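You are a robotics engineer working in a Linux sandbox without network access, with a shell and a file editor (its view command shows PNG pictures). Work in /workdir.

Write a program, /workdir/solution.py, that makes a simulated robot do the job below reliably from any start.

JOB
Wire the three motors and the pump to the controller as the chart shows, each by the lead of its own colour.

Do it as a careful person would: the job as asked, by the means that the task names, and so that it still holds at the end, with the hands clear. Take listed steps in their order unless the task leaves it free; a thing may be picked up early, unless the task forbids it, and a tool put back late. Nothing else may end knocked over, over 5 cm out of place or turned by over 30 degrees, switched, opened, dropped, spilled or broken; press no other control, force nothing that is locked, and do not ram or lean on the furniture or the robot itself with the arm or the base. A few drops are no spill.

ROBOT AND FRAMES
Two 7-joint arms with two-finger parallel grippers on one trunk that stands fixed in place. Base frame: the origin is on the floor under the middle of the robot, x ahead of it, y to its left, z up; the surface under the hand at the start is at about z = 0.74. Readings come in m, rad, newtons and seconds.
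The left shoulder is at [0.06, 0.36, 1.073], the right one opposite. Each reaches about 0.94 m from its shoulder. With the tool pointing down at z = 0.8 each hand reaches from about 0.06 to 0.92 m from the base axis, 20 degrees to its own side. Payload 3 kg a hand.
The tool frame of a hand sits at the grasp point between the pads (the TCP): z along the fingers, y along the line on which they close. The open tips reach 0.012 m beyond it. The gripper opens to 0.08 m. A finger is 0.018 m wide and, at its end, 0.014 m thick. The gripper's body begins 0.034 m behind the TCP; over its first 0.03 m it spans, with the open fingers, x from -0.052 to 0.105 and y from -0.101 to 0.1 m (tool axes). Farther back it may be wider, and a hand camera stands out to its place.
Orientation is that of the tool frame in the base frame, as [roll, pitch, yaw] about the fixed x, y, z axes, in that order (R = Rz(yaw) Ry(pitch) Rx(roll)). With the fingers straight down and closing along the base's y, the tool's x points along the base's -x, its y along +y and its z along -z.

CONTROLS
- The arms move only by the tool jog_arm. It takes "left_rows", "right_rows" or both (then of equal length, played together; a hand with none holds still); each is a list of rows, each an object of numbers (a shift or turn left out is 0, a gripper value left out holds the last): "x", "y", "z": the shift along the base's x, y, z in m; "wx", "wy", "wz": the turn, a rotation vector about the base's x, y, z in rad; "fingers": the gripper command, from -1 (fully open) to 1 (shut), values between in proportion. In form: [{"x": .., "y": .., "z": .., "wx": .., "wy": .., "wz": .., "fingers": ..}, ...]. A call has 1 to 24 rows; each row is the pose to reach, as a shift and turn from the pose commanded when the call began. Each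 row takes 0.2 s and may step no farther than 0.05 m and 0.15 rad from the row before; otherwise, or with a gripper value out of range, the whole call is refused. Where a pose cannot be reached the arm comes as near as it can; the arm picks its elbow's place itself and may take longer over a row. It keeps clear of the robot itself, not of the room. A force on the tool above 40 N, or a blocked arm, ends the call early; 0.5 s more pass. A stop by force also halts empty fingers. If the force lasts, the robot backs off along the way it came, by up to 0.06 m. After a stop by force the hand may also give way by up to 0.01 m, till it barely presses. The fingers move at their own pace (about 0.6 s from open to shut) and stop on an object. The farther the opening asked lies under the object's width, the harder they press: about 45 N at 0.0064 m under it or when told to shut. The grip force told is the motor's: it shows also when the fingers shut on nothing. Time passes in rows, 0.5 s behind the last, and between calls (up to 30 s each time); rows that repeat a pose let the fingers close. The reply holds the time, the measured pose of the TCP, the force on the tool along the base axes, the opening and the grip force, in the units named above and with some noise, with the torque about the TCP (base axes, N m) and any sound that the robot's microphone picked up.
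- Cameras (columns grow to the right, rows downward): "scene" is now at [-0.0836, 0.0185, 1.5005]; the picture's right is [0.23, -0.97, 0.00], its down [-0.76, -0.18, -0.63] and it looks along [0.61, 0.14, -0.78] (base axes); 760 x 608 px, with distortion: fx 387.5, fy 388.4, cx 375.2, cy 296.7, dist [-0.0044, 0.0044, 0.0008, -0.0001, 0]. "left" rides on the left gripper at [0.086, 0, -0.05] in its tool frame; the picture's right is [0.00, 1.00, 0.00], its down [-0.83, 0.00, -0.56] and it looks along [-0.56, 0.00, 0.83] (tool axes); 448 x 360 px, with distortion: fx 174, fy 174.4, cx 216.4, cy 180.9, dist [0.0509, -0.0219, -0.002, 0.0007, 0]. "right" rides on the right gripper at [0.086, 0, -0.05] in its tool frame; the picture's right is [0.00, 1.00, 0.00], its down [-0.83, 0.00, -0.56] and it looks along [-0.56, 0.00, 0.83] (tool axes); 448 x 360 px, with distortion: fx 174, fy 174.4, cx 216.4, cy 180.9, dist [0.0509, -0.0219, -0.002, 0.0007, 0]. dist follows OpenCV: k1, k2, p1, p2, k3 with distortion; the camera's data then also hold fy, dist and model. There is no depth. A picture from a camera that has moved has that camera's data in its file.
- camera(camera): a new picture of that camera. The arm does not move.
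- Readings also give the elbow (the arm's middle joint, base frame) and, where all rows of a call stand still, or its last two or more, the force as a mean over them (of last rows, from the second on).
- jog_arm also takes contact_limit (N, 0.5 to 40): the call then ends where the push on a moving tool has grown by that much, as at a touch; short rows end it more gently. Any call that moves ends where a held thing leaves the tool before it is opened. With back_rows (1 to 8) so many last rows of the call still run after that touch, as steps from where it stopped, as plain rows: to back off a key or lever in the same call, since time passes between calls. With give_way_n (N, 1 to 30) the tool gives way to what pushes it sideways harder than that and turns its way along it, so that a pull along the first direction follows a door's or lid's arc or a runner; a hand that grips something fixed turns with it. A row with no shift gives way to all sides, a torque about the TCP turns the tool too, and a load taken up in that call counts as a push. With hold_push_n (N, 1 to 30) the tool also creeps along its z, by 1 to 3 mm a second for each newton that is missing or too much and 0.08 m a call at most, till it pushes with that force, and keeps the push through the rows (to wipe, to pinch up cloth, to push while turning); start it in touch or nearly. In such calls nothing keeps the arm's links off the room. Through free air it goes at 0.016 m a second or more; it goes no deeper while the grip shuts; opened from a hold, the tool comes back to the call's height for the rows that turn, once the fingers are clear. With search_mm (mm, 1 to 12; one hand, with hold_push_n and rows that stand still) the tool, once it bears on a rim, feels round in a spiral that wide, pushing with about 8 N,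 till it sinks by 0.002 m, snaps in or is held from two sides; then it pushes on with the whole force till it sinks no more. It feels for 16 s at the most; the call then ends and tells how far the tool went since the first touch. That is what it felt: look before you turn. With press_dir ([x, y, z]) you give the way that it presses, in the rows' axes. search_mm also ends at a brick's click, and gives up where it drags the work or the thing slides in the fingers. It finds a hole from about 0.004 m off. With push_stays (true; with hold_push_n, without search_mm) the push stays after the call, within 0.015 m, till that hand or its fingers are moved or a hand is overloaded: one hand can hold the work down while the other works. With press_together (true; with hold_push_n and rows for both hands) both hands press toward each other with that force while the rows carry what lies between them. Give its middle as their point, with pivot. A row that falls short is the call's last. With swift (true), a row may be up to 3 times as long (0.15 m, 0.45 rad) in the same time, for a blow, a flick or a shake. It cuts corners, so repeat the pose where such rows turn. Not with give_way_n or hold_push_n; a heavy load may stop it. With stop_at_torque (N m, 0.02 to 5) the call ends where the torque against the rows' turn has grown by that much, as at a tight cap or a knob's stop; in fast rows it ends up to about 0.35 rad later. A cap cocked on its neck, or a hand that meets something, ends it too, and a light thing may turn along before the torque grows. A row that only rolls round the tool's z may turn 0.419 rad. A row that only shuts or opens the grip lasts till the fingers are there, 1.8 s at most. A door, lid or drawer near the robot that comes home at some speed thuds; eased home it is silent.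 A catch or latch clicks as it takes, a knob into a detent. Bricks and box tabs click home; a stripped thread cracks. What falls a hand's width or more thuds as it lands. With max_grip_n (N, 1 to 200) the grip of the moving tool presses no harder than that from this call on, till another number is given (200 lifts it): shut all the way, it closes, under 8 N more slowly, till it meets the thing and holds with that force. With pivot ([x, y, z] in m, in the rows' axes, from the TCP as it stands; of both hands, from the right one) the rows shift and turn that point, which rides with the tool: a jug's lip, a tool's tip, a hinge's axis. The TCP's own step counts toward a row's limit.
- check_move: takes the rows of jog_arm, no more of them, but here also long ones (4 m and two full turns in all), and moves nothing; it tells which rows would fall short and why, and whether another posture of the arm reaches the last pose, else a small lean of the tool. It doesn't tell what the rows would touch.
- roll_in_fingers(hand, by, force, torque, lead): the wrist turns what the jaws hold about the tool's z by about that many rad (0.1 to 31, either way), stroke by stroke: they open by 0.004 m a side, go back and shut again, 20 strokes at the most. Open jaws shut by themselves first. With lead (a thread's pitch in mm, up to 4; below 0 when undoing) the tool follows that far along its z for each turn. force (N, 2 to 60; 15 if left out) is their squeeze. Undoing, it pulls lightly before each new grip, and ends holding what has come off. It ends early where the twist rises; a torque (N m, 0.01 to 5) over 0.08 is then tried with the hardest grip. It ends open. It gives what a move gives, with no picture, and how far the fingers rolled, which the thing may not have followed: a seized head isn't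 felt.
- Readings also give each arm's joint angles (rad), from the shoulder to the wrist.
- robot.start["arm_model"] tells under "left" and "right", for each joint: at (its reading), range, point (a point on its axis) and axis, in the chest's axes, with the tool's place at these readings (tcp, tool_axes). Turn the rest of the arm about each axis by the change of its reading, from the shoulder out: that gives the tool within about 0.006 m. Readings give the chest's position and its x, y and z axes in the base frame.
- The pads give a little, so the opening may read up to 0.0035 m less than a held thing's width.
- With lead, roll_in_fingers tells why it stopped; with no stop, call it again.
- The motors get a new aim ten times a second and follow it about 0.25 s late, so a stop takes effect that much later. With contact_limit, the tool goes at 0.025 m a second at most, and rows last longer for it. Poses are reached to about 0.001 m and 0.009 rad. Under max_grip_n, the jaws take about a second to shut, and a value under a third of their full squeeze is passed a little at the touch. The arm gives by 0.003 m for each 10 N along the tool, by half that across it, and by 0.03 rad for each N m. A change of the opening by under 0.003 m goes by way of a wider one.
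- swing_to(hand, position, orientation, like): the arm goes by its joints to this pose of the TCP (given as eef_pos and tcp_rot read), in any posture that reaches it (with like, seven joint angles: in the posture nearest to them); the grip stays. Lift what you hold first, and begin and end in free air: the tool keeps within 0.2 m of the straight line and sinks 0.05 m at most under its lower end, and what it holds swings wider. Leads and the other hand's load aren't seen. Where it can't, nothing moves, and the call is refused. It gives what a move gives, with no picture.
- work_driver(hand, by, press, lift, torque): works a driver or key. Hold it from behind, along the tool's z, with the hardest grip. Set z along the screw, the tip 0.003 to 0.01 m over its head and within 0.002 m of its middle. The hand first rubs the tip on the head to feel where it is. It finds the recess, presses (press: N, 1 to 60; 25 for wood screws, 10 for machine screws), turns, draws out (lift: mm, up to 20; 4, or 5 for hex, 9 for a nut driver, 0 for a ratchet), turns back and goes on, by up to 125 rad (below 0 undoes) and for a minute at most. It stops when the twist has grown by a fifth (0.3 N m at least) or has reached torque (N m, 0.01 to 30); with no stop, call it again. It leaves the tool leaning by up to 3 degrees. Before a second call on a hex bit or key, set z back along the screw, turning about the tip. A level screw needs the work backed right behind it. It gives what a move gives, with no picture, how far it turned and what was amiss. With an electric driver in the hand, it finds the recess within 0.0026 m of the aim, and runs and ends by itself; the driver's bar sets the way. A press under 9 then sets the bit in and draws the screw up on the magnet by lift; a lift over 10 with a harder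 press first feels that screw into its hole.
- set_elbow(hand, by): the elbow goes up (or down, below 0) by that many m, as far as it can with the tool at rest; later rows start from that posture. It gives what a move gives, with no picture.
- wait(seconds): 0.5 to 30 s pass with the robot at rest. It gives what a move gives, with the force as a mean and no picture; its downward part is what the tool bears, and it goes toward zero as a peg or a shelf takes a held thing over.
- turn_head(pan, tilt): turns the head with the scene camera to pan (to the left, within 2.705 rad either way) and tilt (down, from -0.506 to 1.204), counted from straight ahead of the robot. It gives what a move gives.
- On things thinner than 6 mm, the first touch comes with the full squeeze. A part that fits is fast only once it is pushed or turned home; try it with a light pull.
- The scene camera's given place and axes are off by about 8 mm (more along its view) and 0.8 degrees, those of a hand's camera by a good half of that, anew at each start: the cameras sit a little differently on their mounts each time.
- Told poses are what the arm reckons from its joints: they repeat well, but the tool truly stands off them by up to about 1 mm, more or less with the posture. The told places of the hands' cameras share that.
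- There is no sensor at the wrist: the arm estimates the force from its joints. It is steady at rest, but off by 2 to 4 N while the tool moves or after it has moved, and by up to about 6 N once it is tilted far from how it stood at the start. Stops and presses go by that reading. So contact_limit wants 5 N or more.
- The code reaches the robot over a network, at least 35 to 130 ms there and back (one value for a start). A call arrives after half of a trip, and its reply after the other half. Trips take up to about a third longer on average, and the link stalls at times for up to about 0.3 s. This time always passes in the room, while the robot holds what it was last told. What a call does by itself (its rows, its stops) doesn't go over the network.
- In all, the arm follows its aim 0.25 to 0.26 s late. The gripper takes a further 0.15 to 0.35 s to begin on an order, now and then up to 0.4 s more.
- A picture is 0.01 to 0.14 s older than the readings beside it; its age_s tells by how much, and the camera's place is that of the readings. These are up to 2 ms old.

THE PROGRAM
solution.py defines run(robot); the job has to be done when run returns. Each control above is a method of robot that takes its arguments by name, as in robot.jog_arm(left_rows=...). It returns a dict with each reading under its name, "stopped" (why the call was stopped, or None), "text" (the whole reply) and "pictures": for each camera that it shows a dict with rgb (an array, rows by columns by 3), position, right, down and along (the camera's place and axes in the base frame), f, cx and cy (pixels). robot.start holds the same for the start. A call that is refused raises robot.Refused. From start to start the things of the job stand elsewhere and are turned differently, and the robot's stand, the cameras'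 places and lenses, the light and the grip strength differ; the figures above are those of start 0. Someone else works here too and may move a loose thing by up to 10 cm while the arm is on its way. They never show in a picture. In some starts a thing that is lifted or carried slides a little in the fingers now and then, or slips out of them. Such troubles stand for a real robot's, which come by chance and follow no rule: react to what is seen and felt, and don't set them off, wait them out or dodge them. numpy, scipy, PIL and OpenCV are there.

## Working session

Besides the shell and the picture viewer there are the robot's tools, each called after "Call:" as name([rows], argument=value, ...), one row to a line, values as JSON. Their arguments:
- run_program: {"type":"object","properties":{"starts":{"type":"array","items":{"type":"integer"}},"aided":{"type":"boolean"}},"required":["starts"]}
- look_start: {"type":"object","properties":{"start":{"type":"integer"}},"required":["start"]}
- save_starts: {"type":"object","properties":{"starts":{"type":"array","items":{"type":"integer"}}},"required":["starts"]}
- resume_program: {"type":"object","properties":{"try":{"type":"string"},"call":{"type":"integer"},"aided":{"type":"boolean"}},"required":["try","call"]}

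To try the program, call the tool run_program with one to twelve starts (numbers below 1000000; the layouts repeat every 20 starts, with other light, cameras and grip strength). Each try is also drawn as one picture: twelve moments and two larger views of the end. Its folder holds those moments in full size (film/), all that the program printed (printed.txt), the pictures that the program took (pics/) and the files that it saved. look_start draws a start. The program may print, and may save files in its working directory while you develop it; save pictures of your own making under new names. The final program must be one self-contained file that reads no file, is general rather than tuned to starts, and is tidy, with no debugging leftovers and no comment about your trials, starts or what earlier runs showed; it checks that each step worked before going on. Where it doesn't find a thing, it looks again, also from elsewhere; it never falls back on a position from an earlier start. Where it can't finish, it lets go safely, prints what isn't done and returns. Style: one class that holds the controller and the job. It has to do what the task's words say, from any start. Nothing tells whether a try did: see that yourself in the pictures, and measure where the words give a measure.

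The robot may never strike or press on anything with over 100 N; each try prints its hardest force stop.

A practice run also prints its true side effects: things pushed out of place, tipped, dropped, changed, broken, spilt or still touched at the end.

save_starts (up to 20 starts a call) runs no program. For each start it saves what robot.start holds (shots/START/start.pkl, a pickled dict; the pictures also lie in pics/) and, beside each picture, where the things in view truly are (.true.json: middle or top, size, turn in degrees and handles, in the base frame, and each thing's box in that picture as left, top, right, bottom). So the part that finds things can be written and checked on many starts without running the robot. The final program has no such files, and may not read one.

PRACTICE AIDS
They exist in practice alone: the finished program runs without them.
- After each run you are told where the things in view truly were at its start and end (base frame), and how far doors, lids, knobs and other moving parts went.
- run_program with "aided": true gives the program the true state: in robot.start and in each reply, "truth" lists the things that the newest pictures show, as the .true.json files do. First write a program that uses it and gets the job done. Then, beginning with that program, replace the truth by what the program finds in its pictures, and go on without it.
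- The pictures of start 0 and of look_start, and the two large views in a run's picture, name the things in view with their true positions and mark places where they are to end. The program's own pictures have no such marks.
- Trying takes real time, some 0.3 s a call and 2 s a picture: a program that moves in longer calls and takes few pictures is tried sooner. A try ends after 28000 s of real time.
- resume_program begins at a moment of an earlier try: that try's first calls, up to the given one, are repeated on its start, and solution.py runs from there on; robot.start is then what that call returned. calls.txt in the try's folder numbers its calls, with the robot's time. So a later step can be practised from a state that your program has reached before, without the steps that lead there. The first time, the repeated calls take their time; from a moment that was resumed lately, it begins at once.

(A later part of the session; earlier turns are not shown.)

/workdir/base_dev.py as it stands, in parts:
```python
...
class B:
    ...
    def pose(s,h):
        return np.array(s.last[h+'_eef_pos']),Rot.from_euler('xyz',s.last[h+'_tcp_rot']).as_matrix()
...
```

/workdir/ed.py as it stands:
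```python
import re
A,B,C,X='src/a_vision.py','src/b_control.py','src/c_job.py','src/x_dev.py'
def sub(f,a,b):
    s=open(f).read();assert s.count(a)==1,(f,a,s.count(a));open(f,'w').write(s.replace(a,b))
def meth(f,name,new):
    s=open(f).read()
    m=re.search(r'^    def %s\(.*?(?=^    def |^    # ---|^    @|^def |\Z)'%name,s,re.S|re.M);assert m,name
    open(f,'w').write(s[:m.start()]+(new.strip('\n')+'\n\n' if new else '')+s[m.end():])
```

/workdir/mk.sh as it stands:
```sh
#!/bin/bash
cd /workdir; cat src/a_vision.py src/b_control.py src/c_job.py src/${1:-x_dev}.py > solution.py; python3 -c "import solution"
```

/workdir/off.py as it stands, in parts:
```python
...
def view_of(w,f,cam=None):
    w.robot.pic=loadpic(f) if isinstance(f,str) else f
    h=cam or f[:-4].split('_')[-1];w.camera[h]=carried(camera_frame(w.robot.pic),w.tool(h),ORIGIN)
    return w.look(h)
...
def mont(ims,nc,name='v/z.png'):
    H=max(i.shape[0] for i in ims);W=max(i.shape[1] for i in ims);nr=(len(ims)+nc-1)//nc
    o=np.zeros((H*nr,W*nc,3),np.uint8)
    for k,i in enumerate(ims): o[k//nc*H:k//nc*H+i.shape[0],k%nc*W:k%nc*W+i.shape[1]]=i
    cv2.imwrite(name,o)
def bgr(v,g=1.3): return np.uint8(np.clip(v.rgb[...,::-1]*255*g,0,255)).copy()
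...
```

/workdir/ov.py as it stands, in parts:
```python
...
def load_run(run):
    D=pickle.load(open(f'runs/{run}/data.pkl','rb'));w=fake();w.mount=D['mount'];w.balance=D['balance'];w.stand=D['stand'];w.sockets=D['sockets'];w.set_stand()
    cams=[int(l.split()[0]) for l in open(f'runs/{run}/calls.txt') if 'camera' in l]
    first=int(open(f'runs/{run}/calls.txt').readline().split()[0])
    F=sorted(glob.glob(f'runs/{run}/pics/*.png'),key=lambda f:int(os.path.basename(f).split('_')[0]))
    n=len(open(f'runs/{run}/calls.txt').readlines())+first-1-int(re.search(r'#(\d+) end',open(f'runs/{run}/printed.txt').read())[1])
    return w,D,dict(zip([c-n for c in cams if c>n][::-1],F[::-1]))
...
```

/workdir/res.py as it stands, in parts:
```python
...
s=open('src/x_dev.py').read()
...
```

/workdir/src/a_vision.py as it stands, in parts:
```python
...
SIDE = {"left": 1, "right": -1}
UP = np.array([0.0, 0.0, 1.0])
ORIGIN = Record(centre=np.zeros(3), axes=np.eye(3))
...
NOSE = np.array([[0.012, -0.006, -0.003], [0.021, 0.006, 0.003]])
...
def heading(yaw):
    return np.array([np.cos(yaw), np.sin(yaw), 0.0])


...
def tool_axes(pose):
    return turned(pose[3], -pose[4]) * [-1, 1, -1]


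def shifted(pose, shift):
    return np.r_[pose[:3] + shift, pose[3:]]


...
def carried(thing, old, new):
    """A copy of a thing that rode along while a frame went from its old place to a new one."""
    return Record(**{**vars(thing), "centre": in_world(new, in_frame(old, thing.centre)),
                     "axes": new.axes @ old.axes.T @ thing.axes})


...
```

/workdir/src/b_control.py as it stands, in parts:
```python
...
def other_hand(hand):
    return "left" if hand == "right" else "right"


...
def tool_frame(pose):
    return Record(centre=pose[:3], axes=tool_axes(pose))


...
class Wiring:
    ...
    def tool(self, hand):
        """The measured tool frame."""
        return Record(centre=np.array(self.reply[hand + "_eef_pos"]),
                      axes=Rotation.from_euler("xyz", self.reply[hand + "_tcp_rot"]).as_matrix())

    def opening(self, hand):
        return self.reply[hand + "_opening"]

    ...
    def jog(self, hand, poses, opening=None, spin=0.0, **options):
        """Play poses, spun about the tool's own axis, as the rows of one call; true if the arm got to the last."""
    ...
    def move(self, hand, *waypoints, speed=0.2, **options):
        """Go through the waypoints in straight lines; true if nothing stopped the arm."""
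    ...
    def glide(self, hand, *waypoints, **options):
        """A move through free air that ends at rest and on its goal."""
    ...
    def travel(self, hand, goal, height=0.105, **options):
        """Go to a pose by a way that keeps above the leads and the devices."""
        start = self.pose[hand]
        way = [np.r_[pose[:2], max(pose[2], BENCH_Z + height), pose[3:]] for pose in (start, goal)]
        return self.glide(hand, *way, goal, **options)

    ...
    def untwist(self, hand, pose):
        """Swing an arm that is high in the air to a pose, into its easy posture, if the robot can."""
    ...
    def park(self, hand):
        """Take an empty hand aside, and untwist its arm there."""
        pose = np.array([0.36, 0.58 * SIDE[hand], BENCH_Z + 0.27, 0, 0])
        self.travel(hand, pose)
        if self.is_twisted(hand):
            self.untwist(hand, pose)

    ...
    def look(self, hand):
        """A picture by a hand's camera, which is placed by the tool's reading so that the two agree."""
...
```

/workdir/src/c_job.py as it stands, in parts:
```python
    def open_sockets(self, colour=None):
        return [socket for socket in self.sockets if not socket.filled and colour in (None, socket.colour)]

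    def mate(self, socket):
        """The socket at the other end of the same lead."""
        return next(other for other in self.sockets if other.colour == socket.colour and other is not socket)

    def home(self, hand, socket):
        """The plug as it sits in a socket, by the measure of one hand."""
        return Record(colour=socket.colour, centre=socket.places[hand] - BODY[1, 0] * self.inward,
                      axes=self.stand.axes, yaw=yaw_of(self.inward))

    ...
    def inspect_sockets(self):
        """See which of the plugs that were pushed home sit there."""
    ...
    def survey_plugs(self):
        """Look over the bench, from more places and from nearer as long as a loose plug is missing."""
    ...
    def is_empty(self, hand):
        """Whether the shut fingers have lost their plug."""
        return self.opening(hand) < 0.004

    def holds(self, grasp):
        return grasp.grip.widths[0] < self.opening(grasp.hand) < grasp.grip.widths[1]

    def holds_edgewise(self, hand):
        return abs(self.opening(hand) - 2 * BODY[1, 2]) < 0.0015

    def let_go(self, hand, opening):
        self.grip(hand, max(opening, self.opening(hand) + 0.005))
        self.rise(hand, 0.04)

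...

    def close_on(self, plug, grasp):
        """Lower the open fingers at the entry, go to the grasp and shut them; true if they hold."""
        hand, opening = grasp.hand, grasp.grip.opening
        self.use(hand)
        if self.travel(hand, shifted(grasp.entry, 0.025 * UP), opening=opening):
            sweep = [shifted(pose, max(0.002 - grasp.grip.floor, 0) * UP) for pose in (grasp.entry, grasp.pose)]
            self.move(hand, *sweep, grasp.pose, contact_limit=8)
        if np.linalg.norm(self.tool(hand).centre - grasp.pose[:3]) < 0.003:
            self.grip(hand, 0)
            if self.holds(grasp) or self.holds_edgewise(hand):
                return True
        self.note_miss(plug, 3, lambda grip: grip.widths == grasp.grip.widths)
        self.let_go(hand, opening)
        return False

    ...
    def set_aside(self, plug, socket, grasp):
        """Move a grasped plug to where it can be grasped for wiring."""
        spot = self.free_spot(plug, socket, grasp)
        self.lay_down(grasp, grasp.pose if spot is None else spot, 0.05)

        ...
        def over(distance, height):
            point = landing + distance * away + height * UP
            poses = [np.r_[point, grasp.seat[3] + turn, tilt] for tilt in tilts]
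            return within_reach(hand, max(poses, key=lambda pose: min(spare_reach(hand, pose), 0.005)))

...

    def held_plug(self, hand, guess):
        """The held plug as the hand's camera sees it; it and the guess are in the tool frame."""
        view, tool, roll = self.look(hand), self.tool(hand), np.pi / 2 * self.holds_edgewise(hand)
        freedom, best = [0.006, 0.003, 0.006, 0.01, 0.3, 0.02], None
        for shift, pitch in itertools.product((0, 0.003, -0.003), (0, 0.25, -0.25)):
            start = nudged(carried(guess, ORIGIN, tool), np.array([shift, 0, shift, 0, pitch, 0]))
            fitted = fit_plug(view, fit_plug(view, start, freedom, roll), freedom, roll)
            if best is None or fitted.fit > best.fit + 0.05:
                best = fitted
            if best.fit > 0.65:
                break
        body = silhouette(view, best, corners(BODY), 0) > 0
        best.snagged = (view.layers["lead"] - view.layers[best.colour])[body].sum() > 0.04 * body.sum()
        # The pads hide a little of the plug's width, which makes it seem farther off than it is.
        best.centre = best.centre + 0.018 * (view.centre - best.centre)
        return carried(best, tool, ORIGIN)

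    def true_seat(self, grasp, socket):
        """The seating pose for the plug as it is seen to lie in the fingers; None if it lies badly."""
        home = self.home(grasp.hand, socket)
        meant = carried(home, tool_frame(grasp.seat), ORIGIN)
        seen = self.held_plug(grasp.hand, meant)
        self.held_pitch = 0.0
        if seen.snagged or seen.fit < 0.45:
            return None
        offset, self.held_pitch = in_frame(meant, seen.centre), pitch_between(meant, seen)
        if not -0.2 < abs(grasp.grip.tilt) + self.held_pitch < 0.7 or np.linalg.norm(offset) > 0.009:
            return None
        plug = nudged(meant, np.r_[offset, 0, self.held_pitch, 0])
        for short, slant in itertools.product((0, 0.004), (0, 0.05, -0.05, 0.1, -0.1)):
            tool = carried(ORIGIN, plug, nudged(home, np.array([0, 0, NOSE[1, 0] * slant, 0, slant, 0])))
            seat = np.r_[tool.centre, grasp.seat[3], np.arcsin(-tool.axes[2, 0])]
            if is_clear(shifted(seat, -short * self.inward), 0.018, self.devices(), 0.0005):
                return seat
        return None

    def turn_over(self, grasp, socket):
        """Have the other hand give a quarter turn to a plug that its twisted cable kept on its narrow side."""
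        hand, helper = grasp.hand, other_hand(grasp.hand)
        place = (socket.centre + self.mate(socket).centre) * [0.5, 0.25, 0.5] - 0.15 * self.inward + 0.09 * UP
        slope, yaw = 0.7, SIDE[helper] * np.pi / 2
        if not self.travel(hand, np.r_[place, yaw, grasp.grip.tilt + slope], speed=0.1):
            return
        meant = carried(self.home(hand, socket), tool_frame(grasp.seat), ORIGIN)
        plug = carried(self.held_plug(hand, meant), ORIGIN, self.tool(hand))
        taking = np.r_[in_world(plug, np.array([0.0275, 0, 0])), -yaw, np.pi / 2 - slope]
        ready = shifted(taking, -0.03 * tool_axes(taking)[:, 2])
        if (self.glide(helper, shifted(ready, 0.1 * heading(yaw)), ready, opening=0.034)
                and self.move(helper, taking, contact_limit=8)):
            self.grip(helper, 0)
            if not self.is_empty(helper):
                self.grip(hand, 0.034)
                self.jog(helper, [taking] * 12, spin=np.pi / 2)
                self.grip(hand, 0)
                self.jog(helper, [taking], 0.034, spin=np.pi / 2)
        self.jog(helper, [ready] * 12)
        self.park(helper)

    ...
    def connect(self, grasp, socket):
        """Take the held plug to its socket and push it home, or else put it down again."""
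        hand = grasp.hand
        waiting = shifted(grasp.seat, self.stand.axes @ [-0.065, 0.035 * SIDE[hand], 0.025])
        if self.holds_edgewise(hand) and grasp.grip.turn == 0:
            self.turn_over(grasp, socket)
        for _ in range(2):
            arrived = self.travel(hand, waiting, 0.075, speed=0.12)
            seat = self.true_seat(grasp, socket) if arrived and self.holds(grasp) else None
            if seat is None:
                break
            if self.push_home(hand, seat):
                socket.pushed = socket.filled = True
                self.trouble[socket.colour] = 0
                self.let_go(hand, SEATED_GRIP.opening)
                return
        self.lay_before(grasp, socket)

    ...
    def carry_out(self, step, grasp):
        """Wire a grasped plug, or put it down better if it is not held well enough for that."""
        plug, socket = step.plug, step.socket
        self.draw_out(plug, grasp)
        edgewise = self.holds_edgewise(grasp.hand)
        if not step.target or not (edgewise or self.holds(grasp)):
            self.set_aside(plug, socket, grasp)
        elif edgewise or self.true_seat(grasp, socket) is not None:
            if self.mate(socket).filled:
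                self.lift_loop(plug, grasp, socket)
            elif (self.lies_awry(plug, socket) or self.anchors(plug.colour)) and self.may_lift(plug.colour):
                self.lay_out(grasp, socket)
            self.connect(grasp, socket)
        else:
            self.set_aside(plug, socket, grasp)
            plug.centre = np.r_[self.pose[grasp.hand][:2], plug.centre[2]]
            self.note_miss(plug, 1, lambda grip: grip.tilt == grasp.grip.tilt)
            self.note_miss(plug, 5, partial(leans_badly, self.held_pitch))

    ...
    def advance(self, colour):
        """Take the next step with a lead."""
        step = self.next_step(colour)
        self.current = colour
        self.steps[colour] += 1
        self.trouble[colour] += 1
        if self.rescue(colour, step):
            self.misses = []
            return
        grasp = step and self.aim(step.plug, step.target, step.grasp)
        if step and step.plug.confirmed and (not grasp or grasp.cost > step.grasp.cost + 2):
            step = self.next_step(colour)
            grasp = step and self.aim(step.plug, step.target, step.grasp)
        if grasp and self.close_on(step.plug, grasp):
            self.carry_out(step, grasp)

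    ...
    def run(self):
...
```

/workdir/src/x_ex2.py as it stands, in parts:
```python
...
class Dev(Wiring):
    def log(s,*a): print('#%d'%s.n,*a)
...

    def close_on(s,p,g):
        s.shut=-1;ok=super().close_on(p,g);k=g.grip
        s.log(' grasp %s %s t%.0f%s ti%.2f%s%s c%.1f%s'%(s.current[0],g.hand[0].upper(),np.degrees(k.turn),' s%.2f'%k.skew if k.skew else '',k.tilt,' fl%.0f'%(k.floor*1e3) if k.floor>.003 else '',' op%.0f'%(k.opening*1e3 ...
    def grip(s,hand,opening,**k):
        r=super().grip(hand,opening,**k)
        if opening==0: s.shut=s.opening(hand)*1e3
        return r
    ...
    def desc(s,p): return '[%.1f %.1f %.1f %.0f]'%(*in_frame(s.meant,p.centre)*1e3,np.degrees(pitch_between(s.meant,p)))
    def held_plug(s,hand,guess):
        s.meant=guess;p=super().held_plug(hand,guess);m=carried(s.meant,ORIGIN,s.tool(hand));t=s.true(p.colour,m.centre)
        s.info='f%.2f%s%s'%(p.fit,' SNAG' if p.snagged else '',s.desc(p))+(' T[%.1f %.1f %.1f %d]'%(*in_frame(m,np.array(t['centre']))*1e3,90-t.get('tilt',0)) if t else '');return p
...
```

Call:
run_program(starts=[163], aided=true)

```text
start 163: the program crashed; ended at 0 s after 0 calls; force stops 0; side effects: none; picture: runs/054_start163/film.png
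truly, at the start (base frame, m): red lead middle [0.547, 0.168, 0.742]; red plug middle [0.565, 0.026, 0.747], turned -164.0 degrees; red plug middle [0.607, 0.038, 0.747], turned -164.0 degrees; blue lead middle [0.692, -0.201, 0.742]; blue plug middle [0.654, -0.066, 0.747], turned 6.0 degrees; blue plug middle [0.697, -0.055, 0.747], turned 0.0 degrees; yellow lead middle [0.713, 0.227, 0.742]; yellow plug middle [0.684, 0.094, 0.747], turned 164.0 degrees; yellow plug middle [0.726, 0.082, 0.747], turned 164.0 degrees; green lead middle [0.614, -0.223, 0.742]; green plug middle [0.567, -0.084, 0.747], turned 12.0 degrees; green plug middle [0.611, -0.084, 0.747], turned 2.0 degrees
truly, at the end (base frame, m): red lead middle [0.547, 0.168, 0.742]; red plug middle [0.565, 0.026, 0.747], turned -164.0 degrees; red plug middle [0.607, 0.038, 0.747], turned -164.0 degrees; blue lead middle [0.692, -0.201, 0.742]; blue plug middle [0.654, -0.066, 0.747], turned 6.0 degrees; blue plug middle [0.697, -0.055, 0.747], turned 0.0 degrees; yellow lead middle [0.713, 0.227, 0.742]; yellow plug middle [0.684, 0.094, 0.747], turned 164.0 degrees; yellow plug middle [0.726, 0.082, 0.747], turned 164.0 degrees; green lead middle [0.614, -0.223, 0.742]; green plug middle [0.567, -0.084, 0.747], turned 12.0 degrees; green plug middle [0.611, -0.084, 0.747], turned 2.0 degrees
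Traceback (most recent call last):
  File "solution.py", line 1597, in run
    print([np.round(j['range'],1).tolist() for j in (robot.start['arm_model']['right']['joints'] if isinstance(robot.start['arm_model']['right'],dict) else robot.start['arm_model']['right'])])
                                                     ~~~~~~~~~~~~~~~~~~~~~~~~~~~~~~~~~^^^^^^^^^^
KeyError: 'joints'
```

```bash
cd /workdir && sed -i "s/^    print(\[np.round(j.*/    import re;print(re.findall(r\"'range': (\\\\[.*?\\\\])\",str(robot.start['arm_model']['right'])))/" src/x_ex2.py && grep -n "import re;" src/x_ex2.py && ./mk.sh x_ex2
```

```text
93:    import re;print(re.findall(r"'range': (\[.*?\])",str(robot.start['arm_model']['right'])))
```

Call:
run_program(starts=[163], aided=true)

```text
start 163: the program ran to its end; ended at 492 s after 175 calls; force stops 0; side effects: none; picture: runs/055_start163/film.png
truly, at the start (base frame, m): red lead middle [0.547, 0.168, 0.742]; red plug middle [0.565, 0.026, 0.747], turned -164.0 degrees; red plug middle [0.607, 0.038, 0.747], turned -164.0 degrees; blue lead middle [0.692, -0.201, 0.742]; blue plug middle [0.654, -0.066, 0.747], turned 6.0 degrees; blue plug middle [0.697, -0.055, 0.747], turned 0.0 degrees; yellow lead middle [0.713, 0.227, 0.742]; yellow plug middle [0.684, 0.094, 0.747], turned 164.0 degrees; yellow plug middle [0.726, 0.082, 0.747], turned 164.0 degrees; green lead middle [0.614, -0.223, 0.742]; green plug middle [0.567, -0.084, 0.747], turned 12.0 degrees; green plug middle [0.611, -0.084, 0.747], turned 2.0 degrees
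truly, at the end (base frame, m): red lead middle [0.547, 0.168, 0.742]; red plug middle [0.565, 0.026, 0.747], turned -164.0 degrees; red plug middle [0.607, 0.038, 0.747], turned -164.0 degrees; blue lead middle [0.692, -0.201, 0.742]; blue plug middle [0.654, -0.066, 0.747], turned 6.0 degrees; blue plug middle [0.697, -0.055, 0.747], turned 0.0 degrees; yellow lead middle [0.713, 0.227, 0.742]; yellow plug middle [0.684, 0.094, 0.747], turned 164.0 degrees; yellow plug middle [0.726, 0.082, 0.747], turned 164.0 degrees; green lead middle [0.614, -0.223, 0.742]; green plug middle [0.567, -0.084, 0.747], turned 12.0 degrees; green plug middle [0.611, -0.084, 0.747], turned 2.0 degrees
['[[-2.86234, 2.86234]']
#14 0.63 0.08 left True 0.4/0 True True 0.6/0 True 0.2/0 False [-0.9  1.3  1.2  2.  -0.6  0.5 -1.1] [ 1.   0.7 -0.6  1.8  1.6  1.  -2.1]
#28    ~ SWING [-2.8  0.8  2.2  2.7 -0.7  1.1 -0.1] [-0.2 -0.5 -0.5  2.7 -0.3  0.9 -0.4]
#31 0.63 0.08 right True 0.6/0 True True 0.8/0 True 0.4/0 False [-0.4  1.3  1.2  1.8 -0.7  0.4 -0.9] [ 0.9  0.6 -0.8  2.   1.5  1.2 -2.3]
#46 0.63 -0.1 left True 0.2/0 True True 0.9/0 True 0.5/0 False [-0.4  1.3  1.2  1.7 -0.7  0.4 -0.9] [ 0.9  0.6 -0.8  2.   1.5  1.2 -2.3]
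#63 0.63 -0.1 right True 0.6/0 True True 0.9/0 True 0.4/0 False [-0.9  1.3  1.2  2.1 -0.6  0.5 -1.1] [ 1.1  0.8 -0.7  1.7  1.7  1.1 -2.1]
#83    ~ SWING [-2.5  1.1  2.   2.6 -1.   1.4  0.1] [-0.2 -0.5 -0.5  2.7 -0.3  0.9 -0.4]
#83 0.43 0.13 left True 0.9/0 True True 0.3/0 True 0.5/0 True [-0.9  0.9  1.   2.2 -2.8 -0.4  1.2] [ 2.8 -0.9 -2.1  2.4 -0.6 -0.2 -0.6]
#98 0.43 0.13 right True 0.4/0 True True 0.5/0 True 0.8/0 False [ 0.2  0.7  0.4  2.  -1.5 -0.5  0.5] [ 1.8 -0.8 -1.7  2.8  0.2  0.2 -1.7]
#111    ~ SWING [-2.5  1.2  2.   2.6 -1.   1.4  0.1] [-0.2 -0.5 -0.5  2.7 -0.3  0.9 -0.4]
#111 0.43 -0.1 left True 0.7/0 True True 0.3/0 True 0.7/0 False [-0.2  1.   0.9  1.9 -2.6 -0.2  1.3] [ 1.8 -1.2 -1.9  2.7 -1.   0.3 -0.8]
#128 0.43 -0.1 right True 0.6/0 True True 1.5/0 True 1.2/1 True [-0.5  0.7  0.6  2.3 -1.9 -0.6  0.4] [ 2.7 -0.9 -2.1  2.4 -0.7 -0.2 -0.6]
#142 0.53 0 left True 0.6/0 True True 0.8/0 True 0.7/0 False [-0.7  1.2  1.1  2.3 -0.7  0.2 -0.9] [ 0.9  0.3 -0.4  2.2  1.6  0.9 -2.3]
#151    ~ None ['SHORT row 11 (row 11: joint 6, 7 at its end (1 is at the shoulder); short by 0.001 m and 0.087 rad)'] 
#152    ~ None ['SHORT row 7 (row 7: joint 6, 7 at its end (1 is at the shoulder); short by 0.029 m and 0.052 rad)'] 
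#153    ~ SWING [ 1.4  0.5 -1.3  2.3 -2.1 -0.6  2.1] [-0.2 -0.5 -0.5  2.7 -0.3  0.9 -0.4]
#153 0.53 0 right True 0.4/0 True True 0.4/0 True 0.5/0 True [-0.2  0.9  0.6  1.7 -2.4 -0.6  1.1] [ 2.3 -1.2 -1.9  2.3 -0.9  0.3 -0.8]
#165 0.58 -0.12 left True 0.5/0 True True 0.8/0 True 0.7/0 False [-0.3  1.1  1.1  1.9 -0.3  0.2 -1.1] [ 2.2 -0.8 -1.9  2.3  0.3  0.4 -1.8]
#175 0.58 -0.12 right True 0.4/0 True True 0.2/0 True 0.6/0 False [-1.1  1.3  1.2  2.2 -0.8  0.5 -1. ] [ 2.7 -1.2 -2.   1.9 -0.7  0.3 -0.8]
```

```bash
cd /workdir && cat > pa.py <<'E'
# last picture before given calls, zoomed on the middle: pa.py run:n ...
from ov import *
ims=[]
for a in sys.argv[1:]:
    run,*ns=a.split(':');w,D,F=load_run(run)
    for m in ns:
        n=max(k for k in F if k<=int(m));v=view_of(w,F[n]);im=bgr(v,.6/np.median(v.rgb[...,0]))[90:210,156:276]
        im=cv2.resize(im,None,fx=2,fy=2,interpolation=cv2.INTER_CUBIC);cv2.putText(im,run[9:]+' #%d'%n,(3,14),0,.45,(255,0,255),1);ims.append(im)
mont(ims,min(len(ims),6))
E
python3 pa.py 038_start179:600:648:707 027_start100:489:591 027_start108:121:232 027_start115:331:395:582 027_start135:598 026_start75:390
```

```text
(no output)
```

View /workdir/v/z.png

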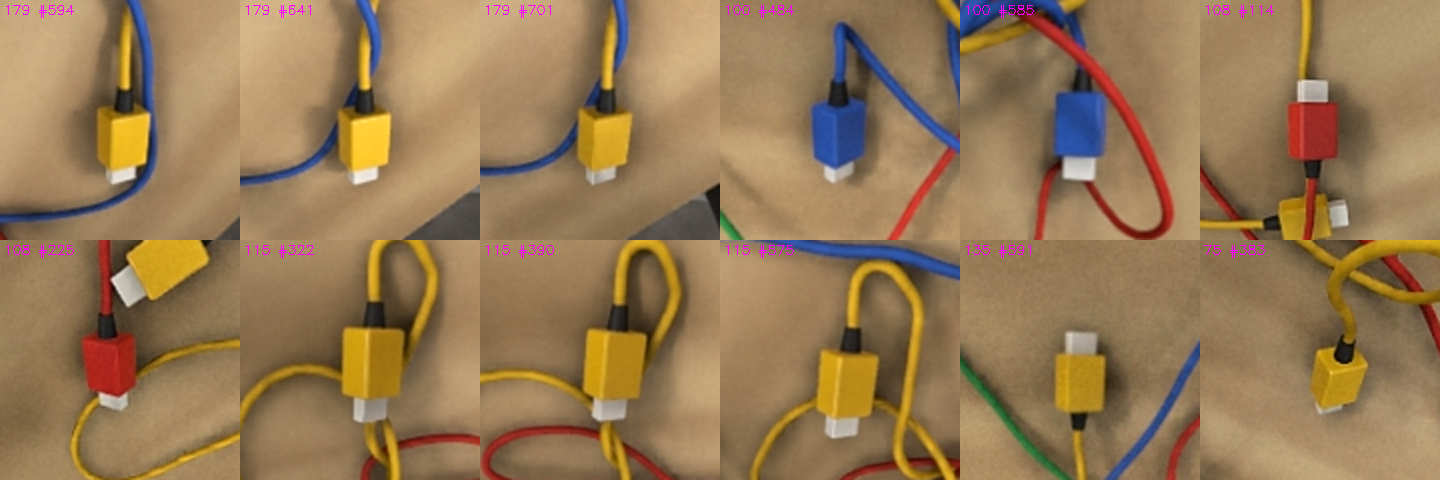

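```bash
cd /workdir && python3 - <<'E'
from ed import *
meth(C,'holds_edgewise','''    def holds_rolled(self, grasp):
        """Whether a plug is held by its flats or across its edges, as a twisted cable may present it."""
        return 0.0125 < self.opening(grasp.hand) < 0.0235 and not self.holds(grasp)
''')
sub(C,'''    def close_on(self, plug, grasp):''','''    def close_on(self, plug, grasp, any_roll=False):''')
sub(C,'''            if self.holds(grasp) or self.holds_edgewise(hand):''','''            if self.holds(grasp) or (any_roll and self.holds_rolled(grasp)):''')
sub(C,'''self.close_on(step.plug, grasp):''','''self.close_on(step.plug, grasp, any_roll=True):''')
sub(C,'''    def held_plug(self, hand, guess):''','''    def held_plug(self, grasp, guess):''')
sub(C,'''        view, tool, roll = self.look(hand), self.tool(hand), np.pi / 2 * self.holds_edgewise(hand)
        freedom, best = [0.006, 0.003, 0.006, 0.01, 0.3, 0.02], None
        for shift, pitch in itertools.product((0, 0.003, -0.003), (0, 0.25, -0.25)):
''','''        view, tool = self.look(grasp.hand), self.tool(grasp.hand)
        rolls, play = ((np.pi / 2, 0.6, -0.6), 0.2) if self.holds_rolled(grasp) else ((0,), 0.01)
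        freedom, best = [0.006, 0.003, 0.006, play, 0.3, 0.02], None
        for shift, pitch, roll in itertools.product((0, 0.003, -0.003), (0, 0.25, -0.25), rolls):
''')
sub(C,'''self.held_plug(grasp.hand, meant)''','''self.held_plug(grasp, meant)''')
meth(C,'turn_over','''    def spin_between(self, grasp, helper, pose):
        """Spin the plug that the helping hand holds at a pose until the grasp closes on its width."""
        spin = 0.0
        while spin < 3 and self.holds_rolled(grasp) and not self.is_empty(helper):
            by_flats = self.opening(grasp.hand) < grasp.grip.widths[0]
            spin = min(spin + (np.pi / 2 if by_flats else 0.4), 3)
            self.grip(grasp.hand, 0.034)
            self.jog(helper, [pose] * 12, spin=spin)
            self.grip(grasp.hand, 0)
        self.jog(helper, [pose], 0.034, spin=spin)

    def turn_over(self, grasp, socket):
        """Hold a rolled plug up to the other hand, which takes it by the nose and turns it right."""
        hand, helper = grasp.hand, other_hand(grasp.hand)
        place = (socket.centre + self.mate(socket).centre) * [0.5, 0.25, 0.5] - 0.15 * self.inward + 0.09 * UP
        slope, yaw = 0.7, SIDE[helper] * np.pi / 2
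        if not (self.travel(hand, np.r_[place, self.pose[hand][3:]], contact_limit=7)
                and self.glide(hand, np.r_[place, yaw, grasp.grip.tilt + slope]) and self.holds_rolled(grasp)):
            return
        meant = carried(self.home(hand, socket), tool_frame(grasp.seat), ORIGIN)
        plug = carried(self.held_plug(grasp, meant), ORIGIN, self.tool(hand))
        taking = np.r_[plug.centre + (NOSE[:, 0].mean() + 0.011) * plug.axes[:, 0], -yaw, np.pi / 2 - slope]
        ready = shifted(taking, -0.03 * tool_axes(taking)[:, 2])
        if (self.glide(helper, shifted(ready, 0.1 * heading(yaw)), ready, opening=0.034)
                and self.move(helper, taking, contact_limit=8)):
            self.grip(helper, 0)
            self.spin_between(grasp, helper, taking)
            self.jog(helper, [ready] * 22)
        self.park(helper)
''')
sub(C,'''        if self.holds_edgewise(hand) and grasp.grip.turn == 0:''','''        if self.holds_rolled(grasp) and grasp.grip.turn == 0:''')
sub(C,'''        edgewise = self.holds_edgewise(grasp.hand)
        if not step.target or not (edgewise or self.holds(grasp)):
            self.set_aside(plug, socket, grasp)
        elif edgewise or self.true_seat(grasp, socket) is not None:
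''','''        if not step.target or not (self.holds(grasp) or self.holds_rolled(grasp)):
            self.set_aside(plug, socket, grasp)
        elif self.true_seat(grasp, socket) is not None:
''')
sub(X,'''    def close_on(s,p,g):
        s.shut=-1;ok=super().close_on(p,g)''','''    def close_on(s,p,g,**kw):
        s.shut=-1;ok=super().close_on(p,g,**kw)''')
sub(X,'''    def held_plug(s,hand,guess):
        s.meant=guess;p=super().held_plug(hand,guess)''','''    def held_plug(s,g,guess):
        hand=g.hand;s.meant=guess;p=super().held_plug(g,guess)''')
E
cat > /tmp/e.txt <<'E'
h=w.active;c='COL'
w.let_go(h,0.034);w.inspect_sockets()
for k in w.sockets: k.pushed=k.filled
gr=w.grip;to=w.turn_over
def g(hand,o):
    gr(hand,o)
    if not o: w.log('  g',hand,w.opening(hand),np.round(w.reply[hand+'_contact_force']))
def t(*a):
    w.grip=g;to(*a);w.grip=gr
w.turn_over=t
for i in range(2):
    if w.open_sockets(c): w.survey_plugs();w.advance(c)
E
sed s/COL/yellow/ /tmp/e.txt | python3 res.py 038_start179 11111111 right
```

```text
(no output)
```

Call:
resume_program(try="038_start179", call=124, aided=true)

```text
start 179: the program ran to its end; ended at 335 s after 78 calls; force stops 0; side effects: none; picture: runs/056_start179/film.png
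truly, at the start (base frame, m): red lead middle [0.522, 0.223, 0.742]; red plug middle [0.454, 0.097, 0.747], turned 160.0 degrees; red plug middle [0.496, 0.082, 0.747], turned 160.0 degrees; blue lead middle [0.624, -0.187, 0.742]; blue plug middle [0.57, -0.061, 0.747], turned 27.0 degrees; blue plug middle [0.609, -0.041, 0.747], turned 27.0 degrees; yellow lead middle [0.661, 0.158, 0.769]; yellow plug middle [0.586, 0.044, 0.747], turned 160.0 degrees; yellow plug middle [0.628, 0.029, 0.747], turned 160.0 degrees; green lead middle [0.415, -0.124, 0.742]; green plug middle [0.439, 0.017, 0.747], turned -19.0 degrees; green plug middle [0.481, 0.003, 0.747], turned -19.0 degrees
truly, at the end (base frame, m): red lead middle [0.52, 0.222, 0.742]; red plug middle [0.454, 0.097, 0.747], turned 160.0 degrees; red plug middle [0.493, 0.08, 0.747], turned 168.0 degrees; blue lead middle [0.624, -0.187, 0.742]; blue plug middle [0.57, -0.061, 0.747], turned 27.0 degrees; blue plug middle [0.609, -0.041, 0.747], turned 27.0 degrees; yellow lead middle [0.548, -0.055, 0.758]; yellow plug middle [0.668, -0.17, 0.785], turned -90.0 degrees; yellow plug middle [0.668, 0.064, 0.784], turned 90.0 degrees; green lead middle [0.414, -0.123, 0.742]; green plug middle [0.439, 0.017, 0.747], turned -19.0 degrees; green plug middle [0.481, 0.003, 0.747], turned -21.0 degrees; wiring chart middle [1.025, -0.021, 0.873], turned -92.0 degrees
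#36 I g0.00 y1.08 b0.00 g0.00 r0.02 y0.05 b0.00 r0.02 latched 8
#39 S b(110,-72)118 b(71,-52)118 g(199,-7)68 g(240,7)72 r(186,69)-104 r(225,87)-110 y(142,102)92 
#47  grasp y R t0 ti0.18 c0.0 (143,101) 13.2
#58   g left 0.0048 [-1.  3. -2.]
#61   g right 0.0173 [ 4.  0. -1.]
#65  TURN 17.3 f0.54[-5.9 -0.6 4.3 -1] T[-4.2 -0.6 2.7 -39]
#74   push [-0.6 -0.3 0.7] f0.70[-5.5 -0.4 3.1 -4] T[-4.5 -0.9 2.3 -4] q -0.7 0.7
#78 end
```

Call:
resume_program(try="038_start179", call=697, aided=true)

```text
start 179: the program ran to its end; ended at 1325 s after 82 calls; force stops 0; side effects: none; picture: runs/057_start179/film.png
truly, at the start (base frame, m): red lead middle [0.522, 0.223, 0.742]; red plug middle [0.454, 0.097, 0.747], turned 160.0 degrees; red plug middle [0.496, 0.082, 0.747], turned 160.0 degrees; blue lead middle [0.624, -0.187, 0.742]; blue plug middle [0.57, -0.061, 0.747], turned 27.0 degrees; blue plug middle [0.609, -0.041, 0.747], turned 27.0 degrees; yellow lead middle [0.661, 0.158, 0.769]; yellow plug middle [0.586, 0.044, 0.747], turned 160.0 degrees; yellow plug middle [0.628, 0.029, 0.747], turned 160.0 degrees; green lead middle [0.415, -0.124, 0.742]; green plug middle [0.439, 0.017, 0.747], turned -19.0 degrees; green plug middle [0.481, 0.003, 0.747], turned -19.0 degrees
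truly, at the end (base frame, m): red lead middle [0.548, 0.164, 0.756]; red plug middle [0.667, 0.028, 0.785], turned -90.0 degrees; red plug middle [0.668, 0.3, 0.785], turned -90.0 degrees; blue lead middle [0.54, 0.067, 0.759]; blue plug middle [0.667, 0.189, 0.786], turned -88.0 degrees; blue plug middle [0.668, -0.044, 0.785], turned -89.0 degrees; yellow lead middle [0.546, -0.063, 0.756]; yellow plug middle [0.668, -0.17, 0.785], turned -90.0 degrees; yellow plug middle [0.668, 0.064, 0.785], turned -90.0 degrees; green lead middle [0.552, -0.125, 0.762]; green plug middle [0.668, -0.008, 0.785], turned -90.0 degrees; green plug middle [0.668, -0.28, 0.785], turned -90.0 degrees; wiring chart middle [1.025, -0.021, 0.873], turned -92.0 degrees
#23 I g1.28 y1.13 b1.51 g1.61 r1.28 y0.03 b1.58 r1.18 latched 8
#26 S y(134,16)76 
#34  grasp y L t180 s-0.30 ti-0.30 c2.9 (136,11) 13.2
#41  lay (124,74)
#54 S y(114,86)72 
#61  grasp y L t0 s0.17 ti0.05 fl5 c2.4 (118,83) 21.6
#70  TURN 17.0 f0.66[-3.8 0.2 4.0 8] T[-2.9 0.7 4.1 7]
#78   push [-0.1 0.3 0.3] f0.68[-3.9 0.2 2.2 6] T[-3.9 -0.0 1.9 6] q -0.4 0.4
#82 end
```

```bash
cd /workdir && sed s/COL/blue/ /tmp/e.txt | python3 res.py 027_start100 11111111 left
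```

```text
(no output)
```

Call:
resume_program(try="027_start100", call=484, aided=true)

```text
start 100: the program ran to its end; ended at 917 s after 70 calls; force stops 0; side effects: none; picture: runs/058_start100/film.png
truly, at the start (base frame, m): red lead middle [0.493, 0.387, 0.743]; red plug middle [0.436, 0.263, 0.747], turned 170.0 degrees; red plug middle [0.464, 0.244, 0.748], turned 154.0 degrees; blue lead middle [0.591, -0.154, 0.742]; blue plug middle [0.543, -0.019, 0.747], turned 11.0 degrees; blue plug middle [0.587, -0.011, 0.747], turned 11.0 degrees; yellow lead middle [0.548, 0.271, 0.743]; yellow plug middle [0.61, 0.141, 0.747], turned -148.0 degrees; yellow plug middle [0.645, 0.168, 0.747], turned -145.0 degrees; green lead middle [0.41, 0.005, 0.741]; green plug middle [0.465, 0.137, 0.747], turned -32.0 degrees; green plug middle [0.503, 0.114, 0.747], turned -32.0 degrees
truly, at the end (base frame, m): red lead middle [0.561, 0.234, 0.759]; red plug middle [0.668, 0.128, 0.785], turned -89.0 degrees; red plug middle [0.668, 0.399, 0.785], turned -88.0 degrees; blue lead middle [0.579, 0.148, 0.766]; blue plug middle [0.668, 0.057, 0.785], turned -93.0 degrees; blue plug middle [0.668, 0.29, 0.785], turned -89.0 degrees; yellow lead middle [0.543, 0.053, 0.757]; yellow plug middle [0.668, -0.07, 0.785], turned -91.0 degrees; yellow plug middle [0.668, 0.164, 0.785], turned -90.0 degrees; green lead middle [0.546, -0.042, 0.758]; green plug middle [0.668, 0.092, 0.785], turned -90.0 degrees; green plug middle [0.668, -0.179, 0.785], turned -91.0 degrees; wiring chart middle [0.927, 0.138, 0.873], turned -79.0 degrees
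#31 I g1.47 y1.14 b0.00 g1.45 r1.30 y1.24 b1.51 r1.22 latched 8
#34 S b(135,5)6 
#41    ~ touch  (139,5,18)
#42  grasp b L t0 ti0.18 c1.1 (139,4) 13.5
#53   g right 0.005 [-2.  0.  2.]
#56   g left 0.0173 [ 3.  0. -2.]
#61  TURN 17.3 f0.34[-0.1 0.3 1.7 11] T[-2.0 -0.2 2.4 -27]
#66   push [1.4 0.9 0.0] f0.75[-2.2 0.1 -2.4 1] T[-1.3 0.7 -2.0 2] q 0.2 -0.5
#70 end
```

```bash
cd /workdir && sed s/COL/green/ /tmp/e.txt | python3 res.py 027_start120 11111111 right
```

```text
(no output)
```

Call:
resume_program(try="027_start120", call=634, aided=true)

```text
start 120: the program ran to its end; ended at 1313 s after 109 calls; force stops 0; side effects: none; picture: runs/059_start120/film.png
truly, at the start (base frame, m): red lead middle [0.493, 0.387, 0.743]; red plug middle [0.436, 0.263, 0.747], turned 170.0 degrees; red plug middle [0.464, 0.244, 0.748], turned 154.0 degrees; blue lead middle [0.591, -0.154, 0.742]; blue plug middle [0.543, -0.019, 0.747], turned 11.0 degrees; blue plug middle [0.587, -0.011, 0.747], turned 11.0 degrees; yellow lead middle [0.548, 0.271, 0.743]; yellow plug middle [0.61, 0.141, 0.747], turned -148.0 degrees; yellow plug middle [0.645, 0.168, 0.747], turned -145.0 degrees; green lead middle [0.41, 0.005, 0.741]; green plug middle [0.465, 0.137, 0.747], turned -32.0 degrees; green plug middle [0.503, 0.114, 0.747], turned -32.0 degrees
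truly, at the end (base frame, m): red lead middle [0.579, 0.221, 0.763]; red plug middle [0.668, 0.128, 0.785], turned -89.0 degrees; red plug middle [0.668, 0.399, 0.785], turned -89.0 degrees; blue lead middle [0.547, 0.145, 0.749]; blue plug middle [0.667, 0.289, 0.784], turned -88.0 degrees; blue plug middle [0.648, -0.014, 0.747], turned -113.0 degrees; yellow lead middle [0.562, 0.092, 0.76]; yellow plug middle [0.668, -0.07, 0.785], turned -91.0 degrees; yellow plug middle [0.668, 0.164, 0.785], turned -91.0 degrees; green lead middle [0.535, 0.015, 0.762]; green plug middle [0.6, -0.18, 0.749], turned 117.0 degrees; green plug middle [0.668, 0.092, 0.785], turned -90.0 degrees
#39 I g0.02 y1.11 b0.00 g1.38 r1.22 y1.14 b1.40 r1.22 latched 8
#45 S b(32,-125)-24 g(121,-238)-42 
#52  grasp g R t0 ti0.18 c0.1 (124,-232) 13.3
#63   g left 0.0049 [ 4. -2. -1.]
#66   g right 0.0175 [-4. -1.  1.]
#69  TURN 17.5 f0.52[-2.2 1.2 1.8 1] T[-2.4 0.1 1.8 -41]
#70    ~ None ['SHORT row 13 (row 13: joint 6, 7 at its end (1 is at the shoulder); short by 0.006 m and 0.052 rad)'] (99,-281,92)
#70  lay (125,-228)
#71    ~ None ['SHORT row 2 (row 2: joint 6, 7 at its end (1 is at the shoulder); short by 0.013 m and 0.087 rad)'] (100,-280,91)
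#72    ~ None ['SHORT row 1 (row 1: joint 6, 7 at its end (1 is at the shoulder); short by 0.019 m and 0.087 rad)'] (102,-278,86)
#74    ~ None ['SHORT row 2 (row 2: joint 6, 7 at its end (1 is at the shoulder); short by 0.011 m and 0.0 rad)'] (103,-278,95)
#75    ~ None ['SHORT row 4 (row 4: joint 6, 7 at its end (1 is at the shoulder); short by 0.037 m and 0.052 rad)'] (137,-343,128)
#76    ~ SWING [ 1.   0.6 -0.9  2.1 -2.  -0.6  2.1] [-0.  -0.6 -0.6  2.7 -0.4  1.  -0.3]
#81 S b(32,-123)-26 g(80,-298)-40 
#88  grasp g R t0 ti0.18 c0.1 (85,-295) 13.3
#98   g left 0.0049 [ 3. -2.  0.]
#101   g right 0.0175 [-4. -1.  4.]
#104  TURN 17.5 f0.63[-3.1 1.0 1.7 2] T[-1.9 -0.5 1.5 -40]
#105    ~ None ['SHORT row 13 (row 13: joint 6, 7 at its end (1 is at the shoulder); short by 0.007 m and 0.07 rad)'] (99,-280,92)
#105  lay (125,-208)
#106    ~ None ['SHORT row 2 (row 2: joint 6, 7 at its end (1 is at the shoulder); short by 0.017 m and 0.087 rad)'] (101,-278,91)
#107    ~ None ['SHORT row 1 (row 1: joint 6, 7 at its end (1 is at the shoulder); short by 0.017 m and 0.087 rad)'] (105,-274,83)
#109    ~ None ['SHORT row 2 (row 2: joint 6, 7 at its end (1 is at the shoulder); short by 0.011 m and 0.017 rad)'] (106,-274,91)
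#109 end
```

```bash
cd /workdir && (cat src/x_dev.py; cat <<'E'

def run(robot):
    np.set_printoptions(precision=3,suppress=True,linewidth=200)
    w=Dev(robot);lg=w.log;w.log=lambda *a:None
    w.park('left');w.park('right');hand='right'
    q=lambda:'%.1f/%.1f'%tuple(w.reply[hand+'_joint angles'][4:6])
    for tilt,yaw in ((.88,1.57),(.7,1.57),(.88,1.85),(.75,1.8)):
      o=[]
      for x,y in ((.45,.13),(.45,-.1),(.53,-.1),(.53,0),(.53,.13),(.6,0)):
        w.untwist(hand,w.pose[hand])
        w.travel(hand,np.r_[x,y-.1,.83,0,.18],opening=.014)
        P=[np.r_[x,y,.875,a,b] for a,b in ((0,.18),(yaw,.18),(yaw,tilt))]
        ok=w.move(hand,*P);a=q();ok&=w.move(hand,*P[::-1]);o+=['%s>%s%s'%(a,q(),'' if ok else '!')]
        w.park(hand)
      lg(tilt,yaw,*o)
E
) > src/x_ex2.py && ./mk.sh x_ex2
```

```text
(no output)
```

Call:
run_program(starts=[163], aided=true)

```text
start 163: the program ran to its end; ended at 550 s after 207 calls; force stops 0; side effects: none; picture: runs/060_start163/film.png
truly, at the start (base frame, m): red lead middle [0.547, 0.168, 0.742]; red plug middle [0.565, 0.026, 0.747], turned -164.0 degrees; red plug middle [0.607, 0.038, 0.747], turned -164.0 degrees; blue lead middle [0.692, -0.201, 0.742]; blue plug middle [0.654, -0.066, 0.747], turned 6.0 degrees; blue plug middle [0.697, -0.055, 0.747], turned 0.0 degrees; yellow lead middle [0.713, 0.227, 0.742]; yellow plug middle [0.684, 0.094, 0.747], turned 164.0 degrees; yellow plug middle [0.726, 0.082, 0.747], turned 164.0 degrees; green lead middle [0.614, -0.223, 0.742]; green plug middle [0.567, -0.084, 0.747], turned 12.0 degrees; green plug middle [0.611, -0.084, 0.747], turned 2.0 degrees
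truly, at the end (base frame, m): red lead middle [0.547, 0.168, 0.742]; red plug middle [0.565, 0.026, 0.747], turned -164.0 degrees; red plug middle [0.607, 0.038, 0.747], turned -164.0 degrees; blue lead middle [0.692, -0.201, 0.742]; blue plug middle [0.654, -0.066, 0.747], turned 6.0 degrees; blue plug middle [0.697, -0.055, 0.747], turned 0.0 degrees; yellow lead middle [0.713, 0.227, 0.742]; yellow plug middle [0.684, 0.094, 0.747], turned 164.0 degrees; yellow plug middle [0.726, 0.082, 0.747], turned 164.0 degrees; green lead middle [0.614, -0.223, 0.742]; green plug middle [0.567, -0.084, 0.747], turned 12.0 degrees; green plug middle [0.611, -0.084, 0.747], turned 2.0 degrees
#55 0.88 1.57 -0.6/-0.1>-0.4/0.6 1.5/0.6>-0.4/0.3 0.8/0.3>-0.2/0.4 -0.0/0.1>-0.3/0.5 -0.3/0.0>-0.3/0.7 0.1/0.2>-0.2/0.5
#98 0.7 1.57 -0.5/-0.0>-0.5/0.6 1.3/0.5>-0.4/0.3 0.8/0.3>-0.2/0.4 0.0/0.1>-0.3/0.5 -0.3/0.2>-0.3/0.7 0.1/0.3>-0.2/0.5
#157 0.88 1.85 -0.4/0.2>-0.4/0.6 1.1/0.8>-0.4/0.3 0.7/0.7>-0.2/0.4 0.1/0.4>-0.3/0.5 -0.2/0.4>-0.3/0.7 0.2/0.6>-0.2/0.5
#207 0.75 1.8 -0.4/0.2>-0.4/0.6 1.1/0.6>-0.4/0.3 0.7/0.6>-0.2/0.4 0.1/0.4>-0.3/0.5 -0.3/0.4>-0.3/0.7 0.1/0.5>-0.2/0.5
```

```bash
cd /workdir && python3 - <<'E'
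from ed import *
meth(C,'turn_over','''    def turn_over(self, grasp, socket):
        """Hold a rolled plug up to the other hand, which takes it by the nose and turns it right.

        Each hand turns before it tilts and comes back the same way, so that its wrist does not flip over.
        """
        hand, helper = grasp.hand, other_hand(grasp.hand)
        place = (socket.centre + self.mate(socket).centre) * [0.5, 0.25, 0.5] - 0.13 * self.inward + 0.09 * UP
        slope, yaw = 0.7, SIDE[helper] * np.pi / 2
        level = np.r_[place, yaw, grasp.grip.tilt]
        if not self.travel(hand, np.r_[place, self.pose[hand][3:]], contact_limit=7):
            return
        if self.glide(hand, level, np.r_[place, yaw, grasp.grip.tilt + slope]) and self.holds_rolled(grasp):
            meant = carried(self.home(hand, socket), tool_frame(grasp.seat), ORIGIN)
            plug = carried(self.held_plug(grasp, meant), ORIGIN, self.tool(hand))
            taking = np.r_[plug.centre + (NOSE[:, 0].mean() + 0.011) * plug.axes[:, 0], -yaw, np.pi / 2 - slope]
            ready = shifted(taking, -0.03 * tool_axes(taking)[:, 2])
            approach = [np.r_[ready[:3] + 0.08 * heading(yaw), -yaw, tilt] for tilt in (0.2, ready[4])]
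            if self.glide(helper, *approach, ready, opening=0.034) and self.move(helper, taking, contact_limit=8):
                self.grip(helper, 0)
                self.spin_between(grasp, helper, taking)
                self.jog(helper, [ready] * 22)
            self.move(helper, *approach[::-1])
            self.park(helper)
        self.move(hand, level, np.r_[place, grasp.seat[3:]])
''')
E
sed s/COL/green/ /tmp/e.txt | python3 res.py 027_start120 11111111 right
```

```text
(no output)
```

Call:
resume_program(try="027_start120", call=634)

```text
start 120: the program ran to its end; ended at 1251 s after 77 calls; force stops 0; side effects: none; picture: runs/061_start120/film.png
truly, at the start (base frame, m): red lead middle [0.493, 0.387, 0.743]; red plug middle [0.436, 0.263, 0.747], turned 170.0 degrees; red plug middle [0.464, 0.244, 0.748], turned 154.0 degrees; blue lead middle [0.591, -0.154, 0.742]; blue plug middle [0.543, -0.019, 0.747], turned 11.0 degrees; blue plug middle [0.587, -0.011, 0.747], turned 11.0 degrees; yellow lead middle [0.548, 0.271, 0.743]; yellow plug middle [0.61, 0.141, 0.747], turned -148.0 degrees; yellow plug middle [0.645, 0.168, 0.747], turned -145.0 degrees; green lead middle [0.41, 0.005, 0.741]; green plug middle [0.465, 0.137, 0.747], turned -32.0 degrees; green plug middle [0.503, 0.114, 0.747], turned -32.0 degrees
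truly, at the end (base frame, m): red lead middle [0.579, 0.221, 0.763]; red plug middle [0.668, 0.128, 0.785], turned -89.0 degrees; red plug middle [0.668, 0.399, 0.785], turned -89.0 degrees; blue lead middle [0.547, 0.145, 0.749]; blue plug middle [0.667, 0.289, 0.784], turned -88.0 degrees; blue plug middle [0.648, -0.014, 0.747], turned -113.0 degrees; yellow lead middle [0.562, 0.092, 0.76]; yellow plug middle [0.668, -0.07, 0.785], turned -91.0 degrees; yellow plug middle [0.668, 0.164, 0.785], turned -91.0 degrees; green lead middle [0.558, -0.013, 0.765]; green plug middle [0.668, -0.18, 0.786], turned 90.0 degrees; green plug middle [0.668, 0.092, 0.785], turned -90.0 degrees; wiring chart middle [0.927, 0.138, 0.873], turned -79.0 degrees
#32 I g0.00 y1.10 b0.00 g1.27 r1.15 y1.21 b1.40 r1.18 latched 8
#37 S b(33,-125)-24 g(121,-237)-42 
#48  grasp g R t0 ti0.18 c0.1 (124,-233) 13.3
#61   g left 0.0049 [ 3. -2. -1.]
#64   g right 0.0175 [-6. -1.  2.]
#69  TURN 17.5 f0.57[-0.7 0.5 1.4 2]
#75   push [0.2 -2.0 0.2] f0.78[-2.6 0.4 0.2 -1] q -0.2 0.2
#77 end
```

```bash
cd /workdir && sed s/COL/yellow/ /tmp/e.txt | python3 res.py 027_start115 11111111 right
```

```text
(no output)
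```

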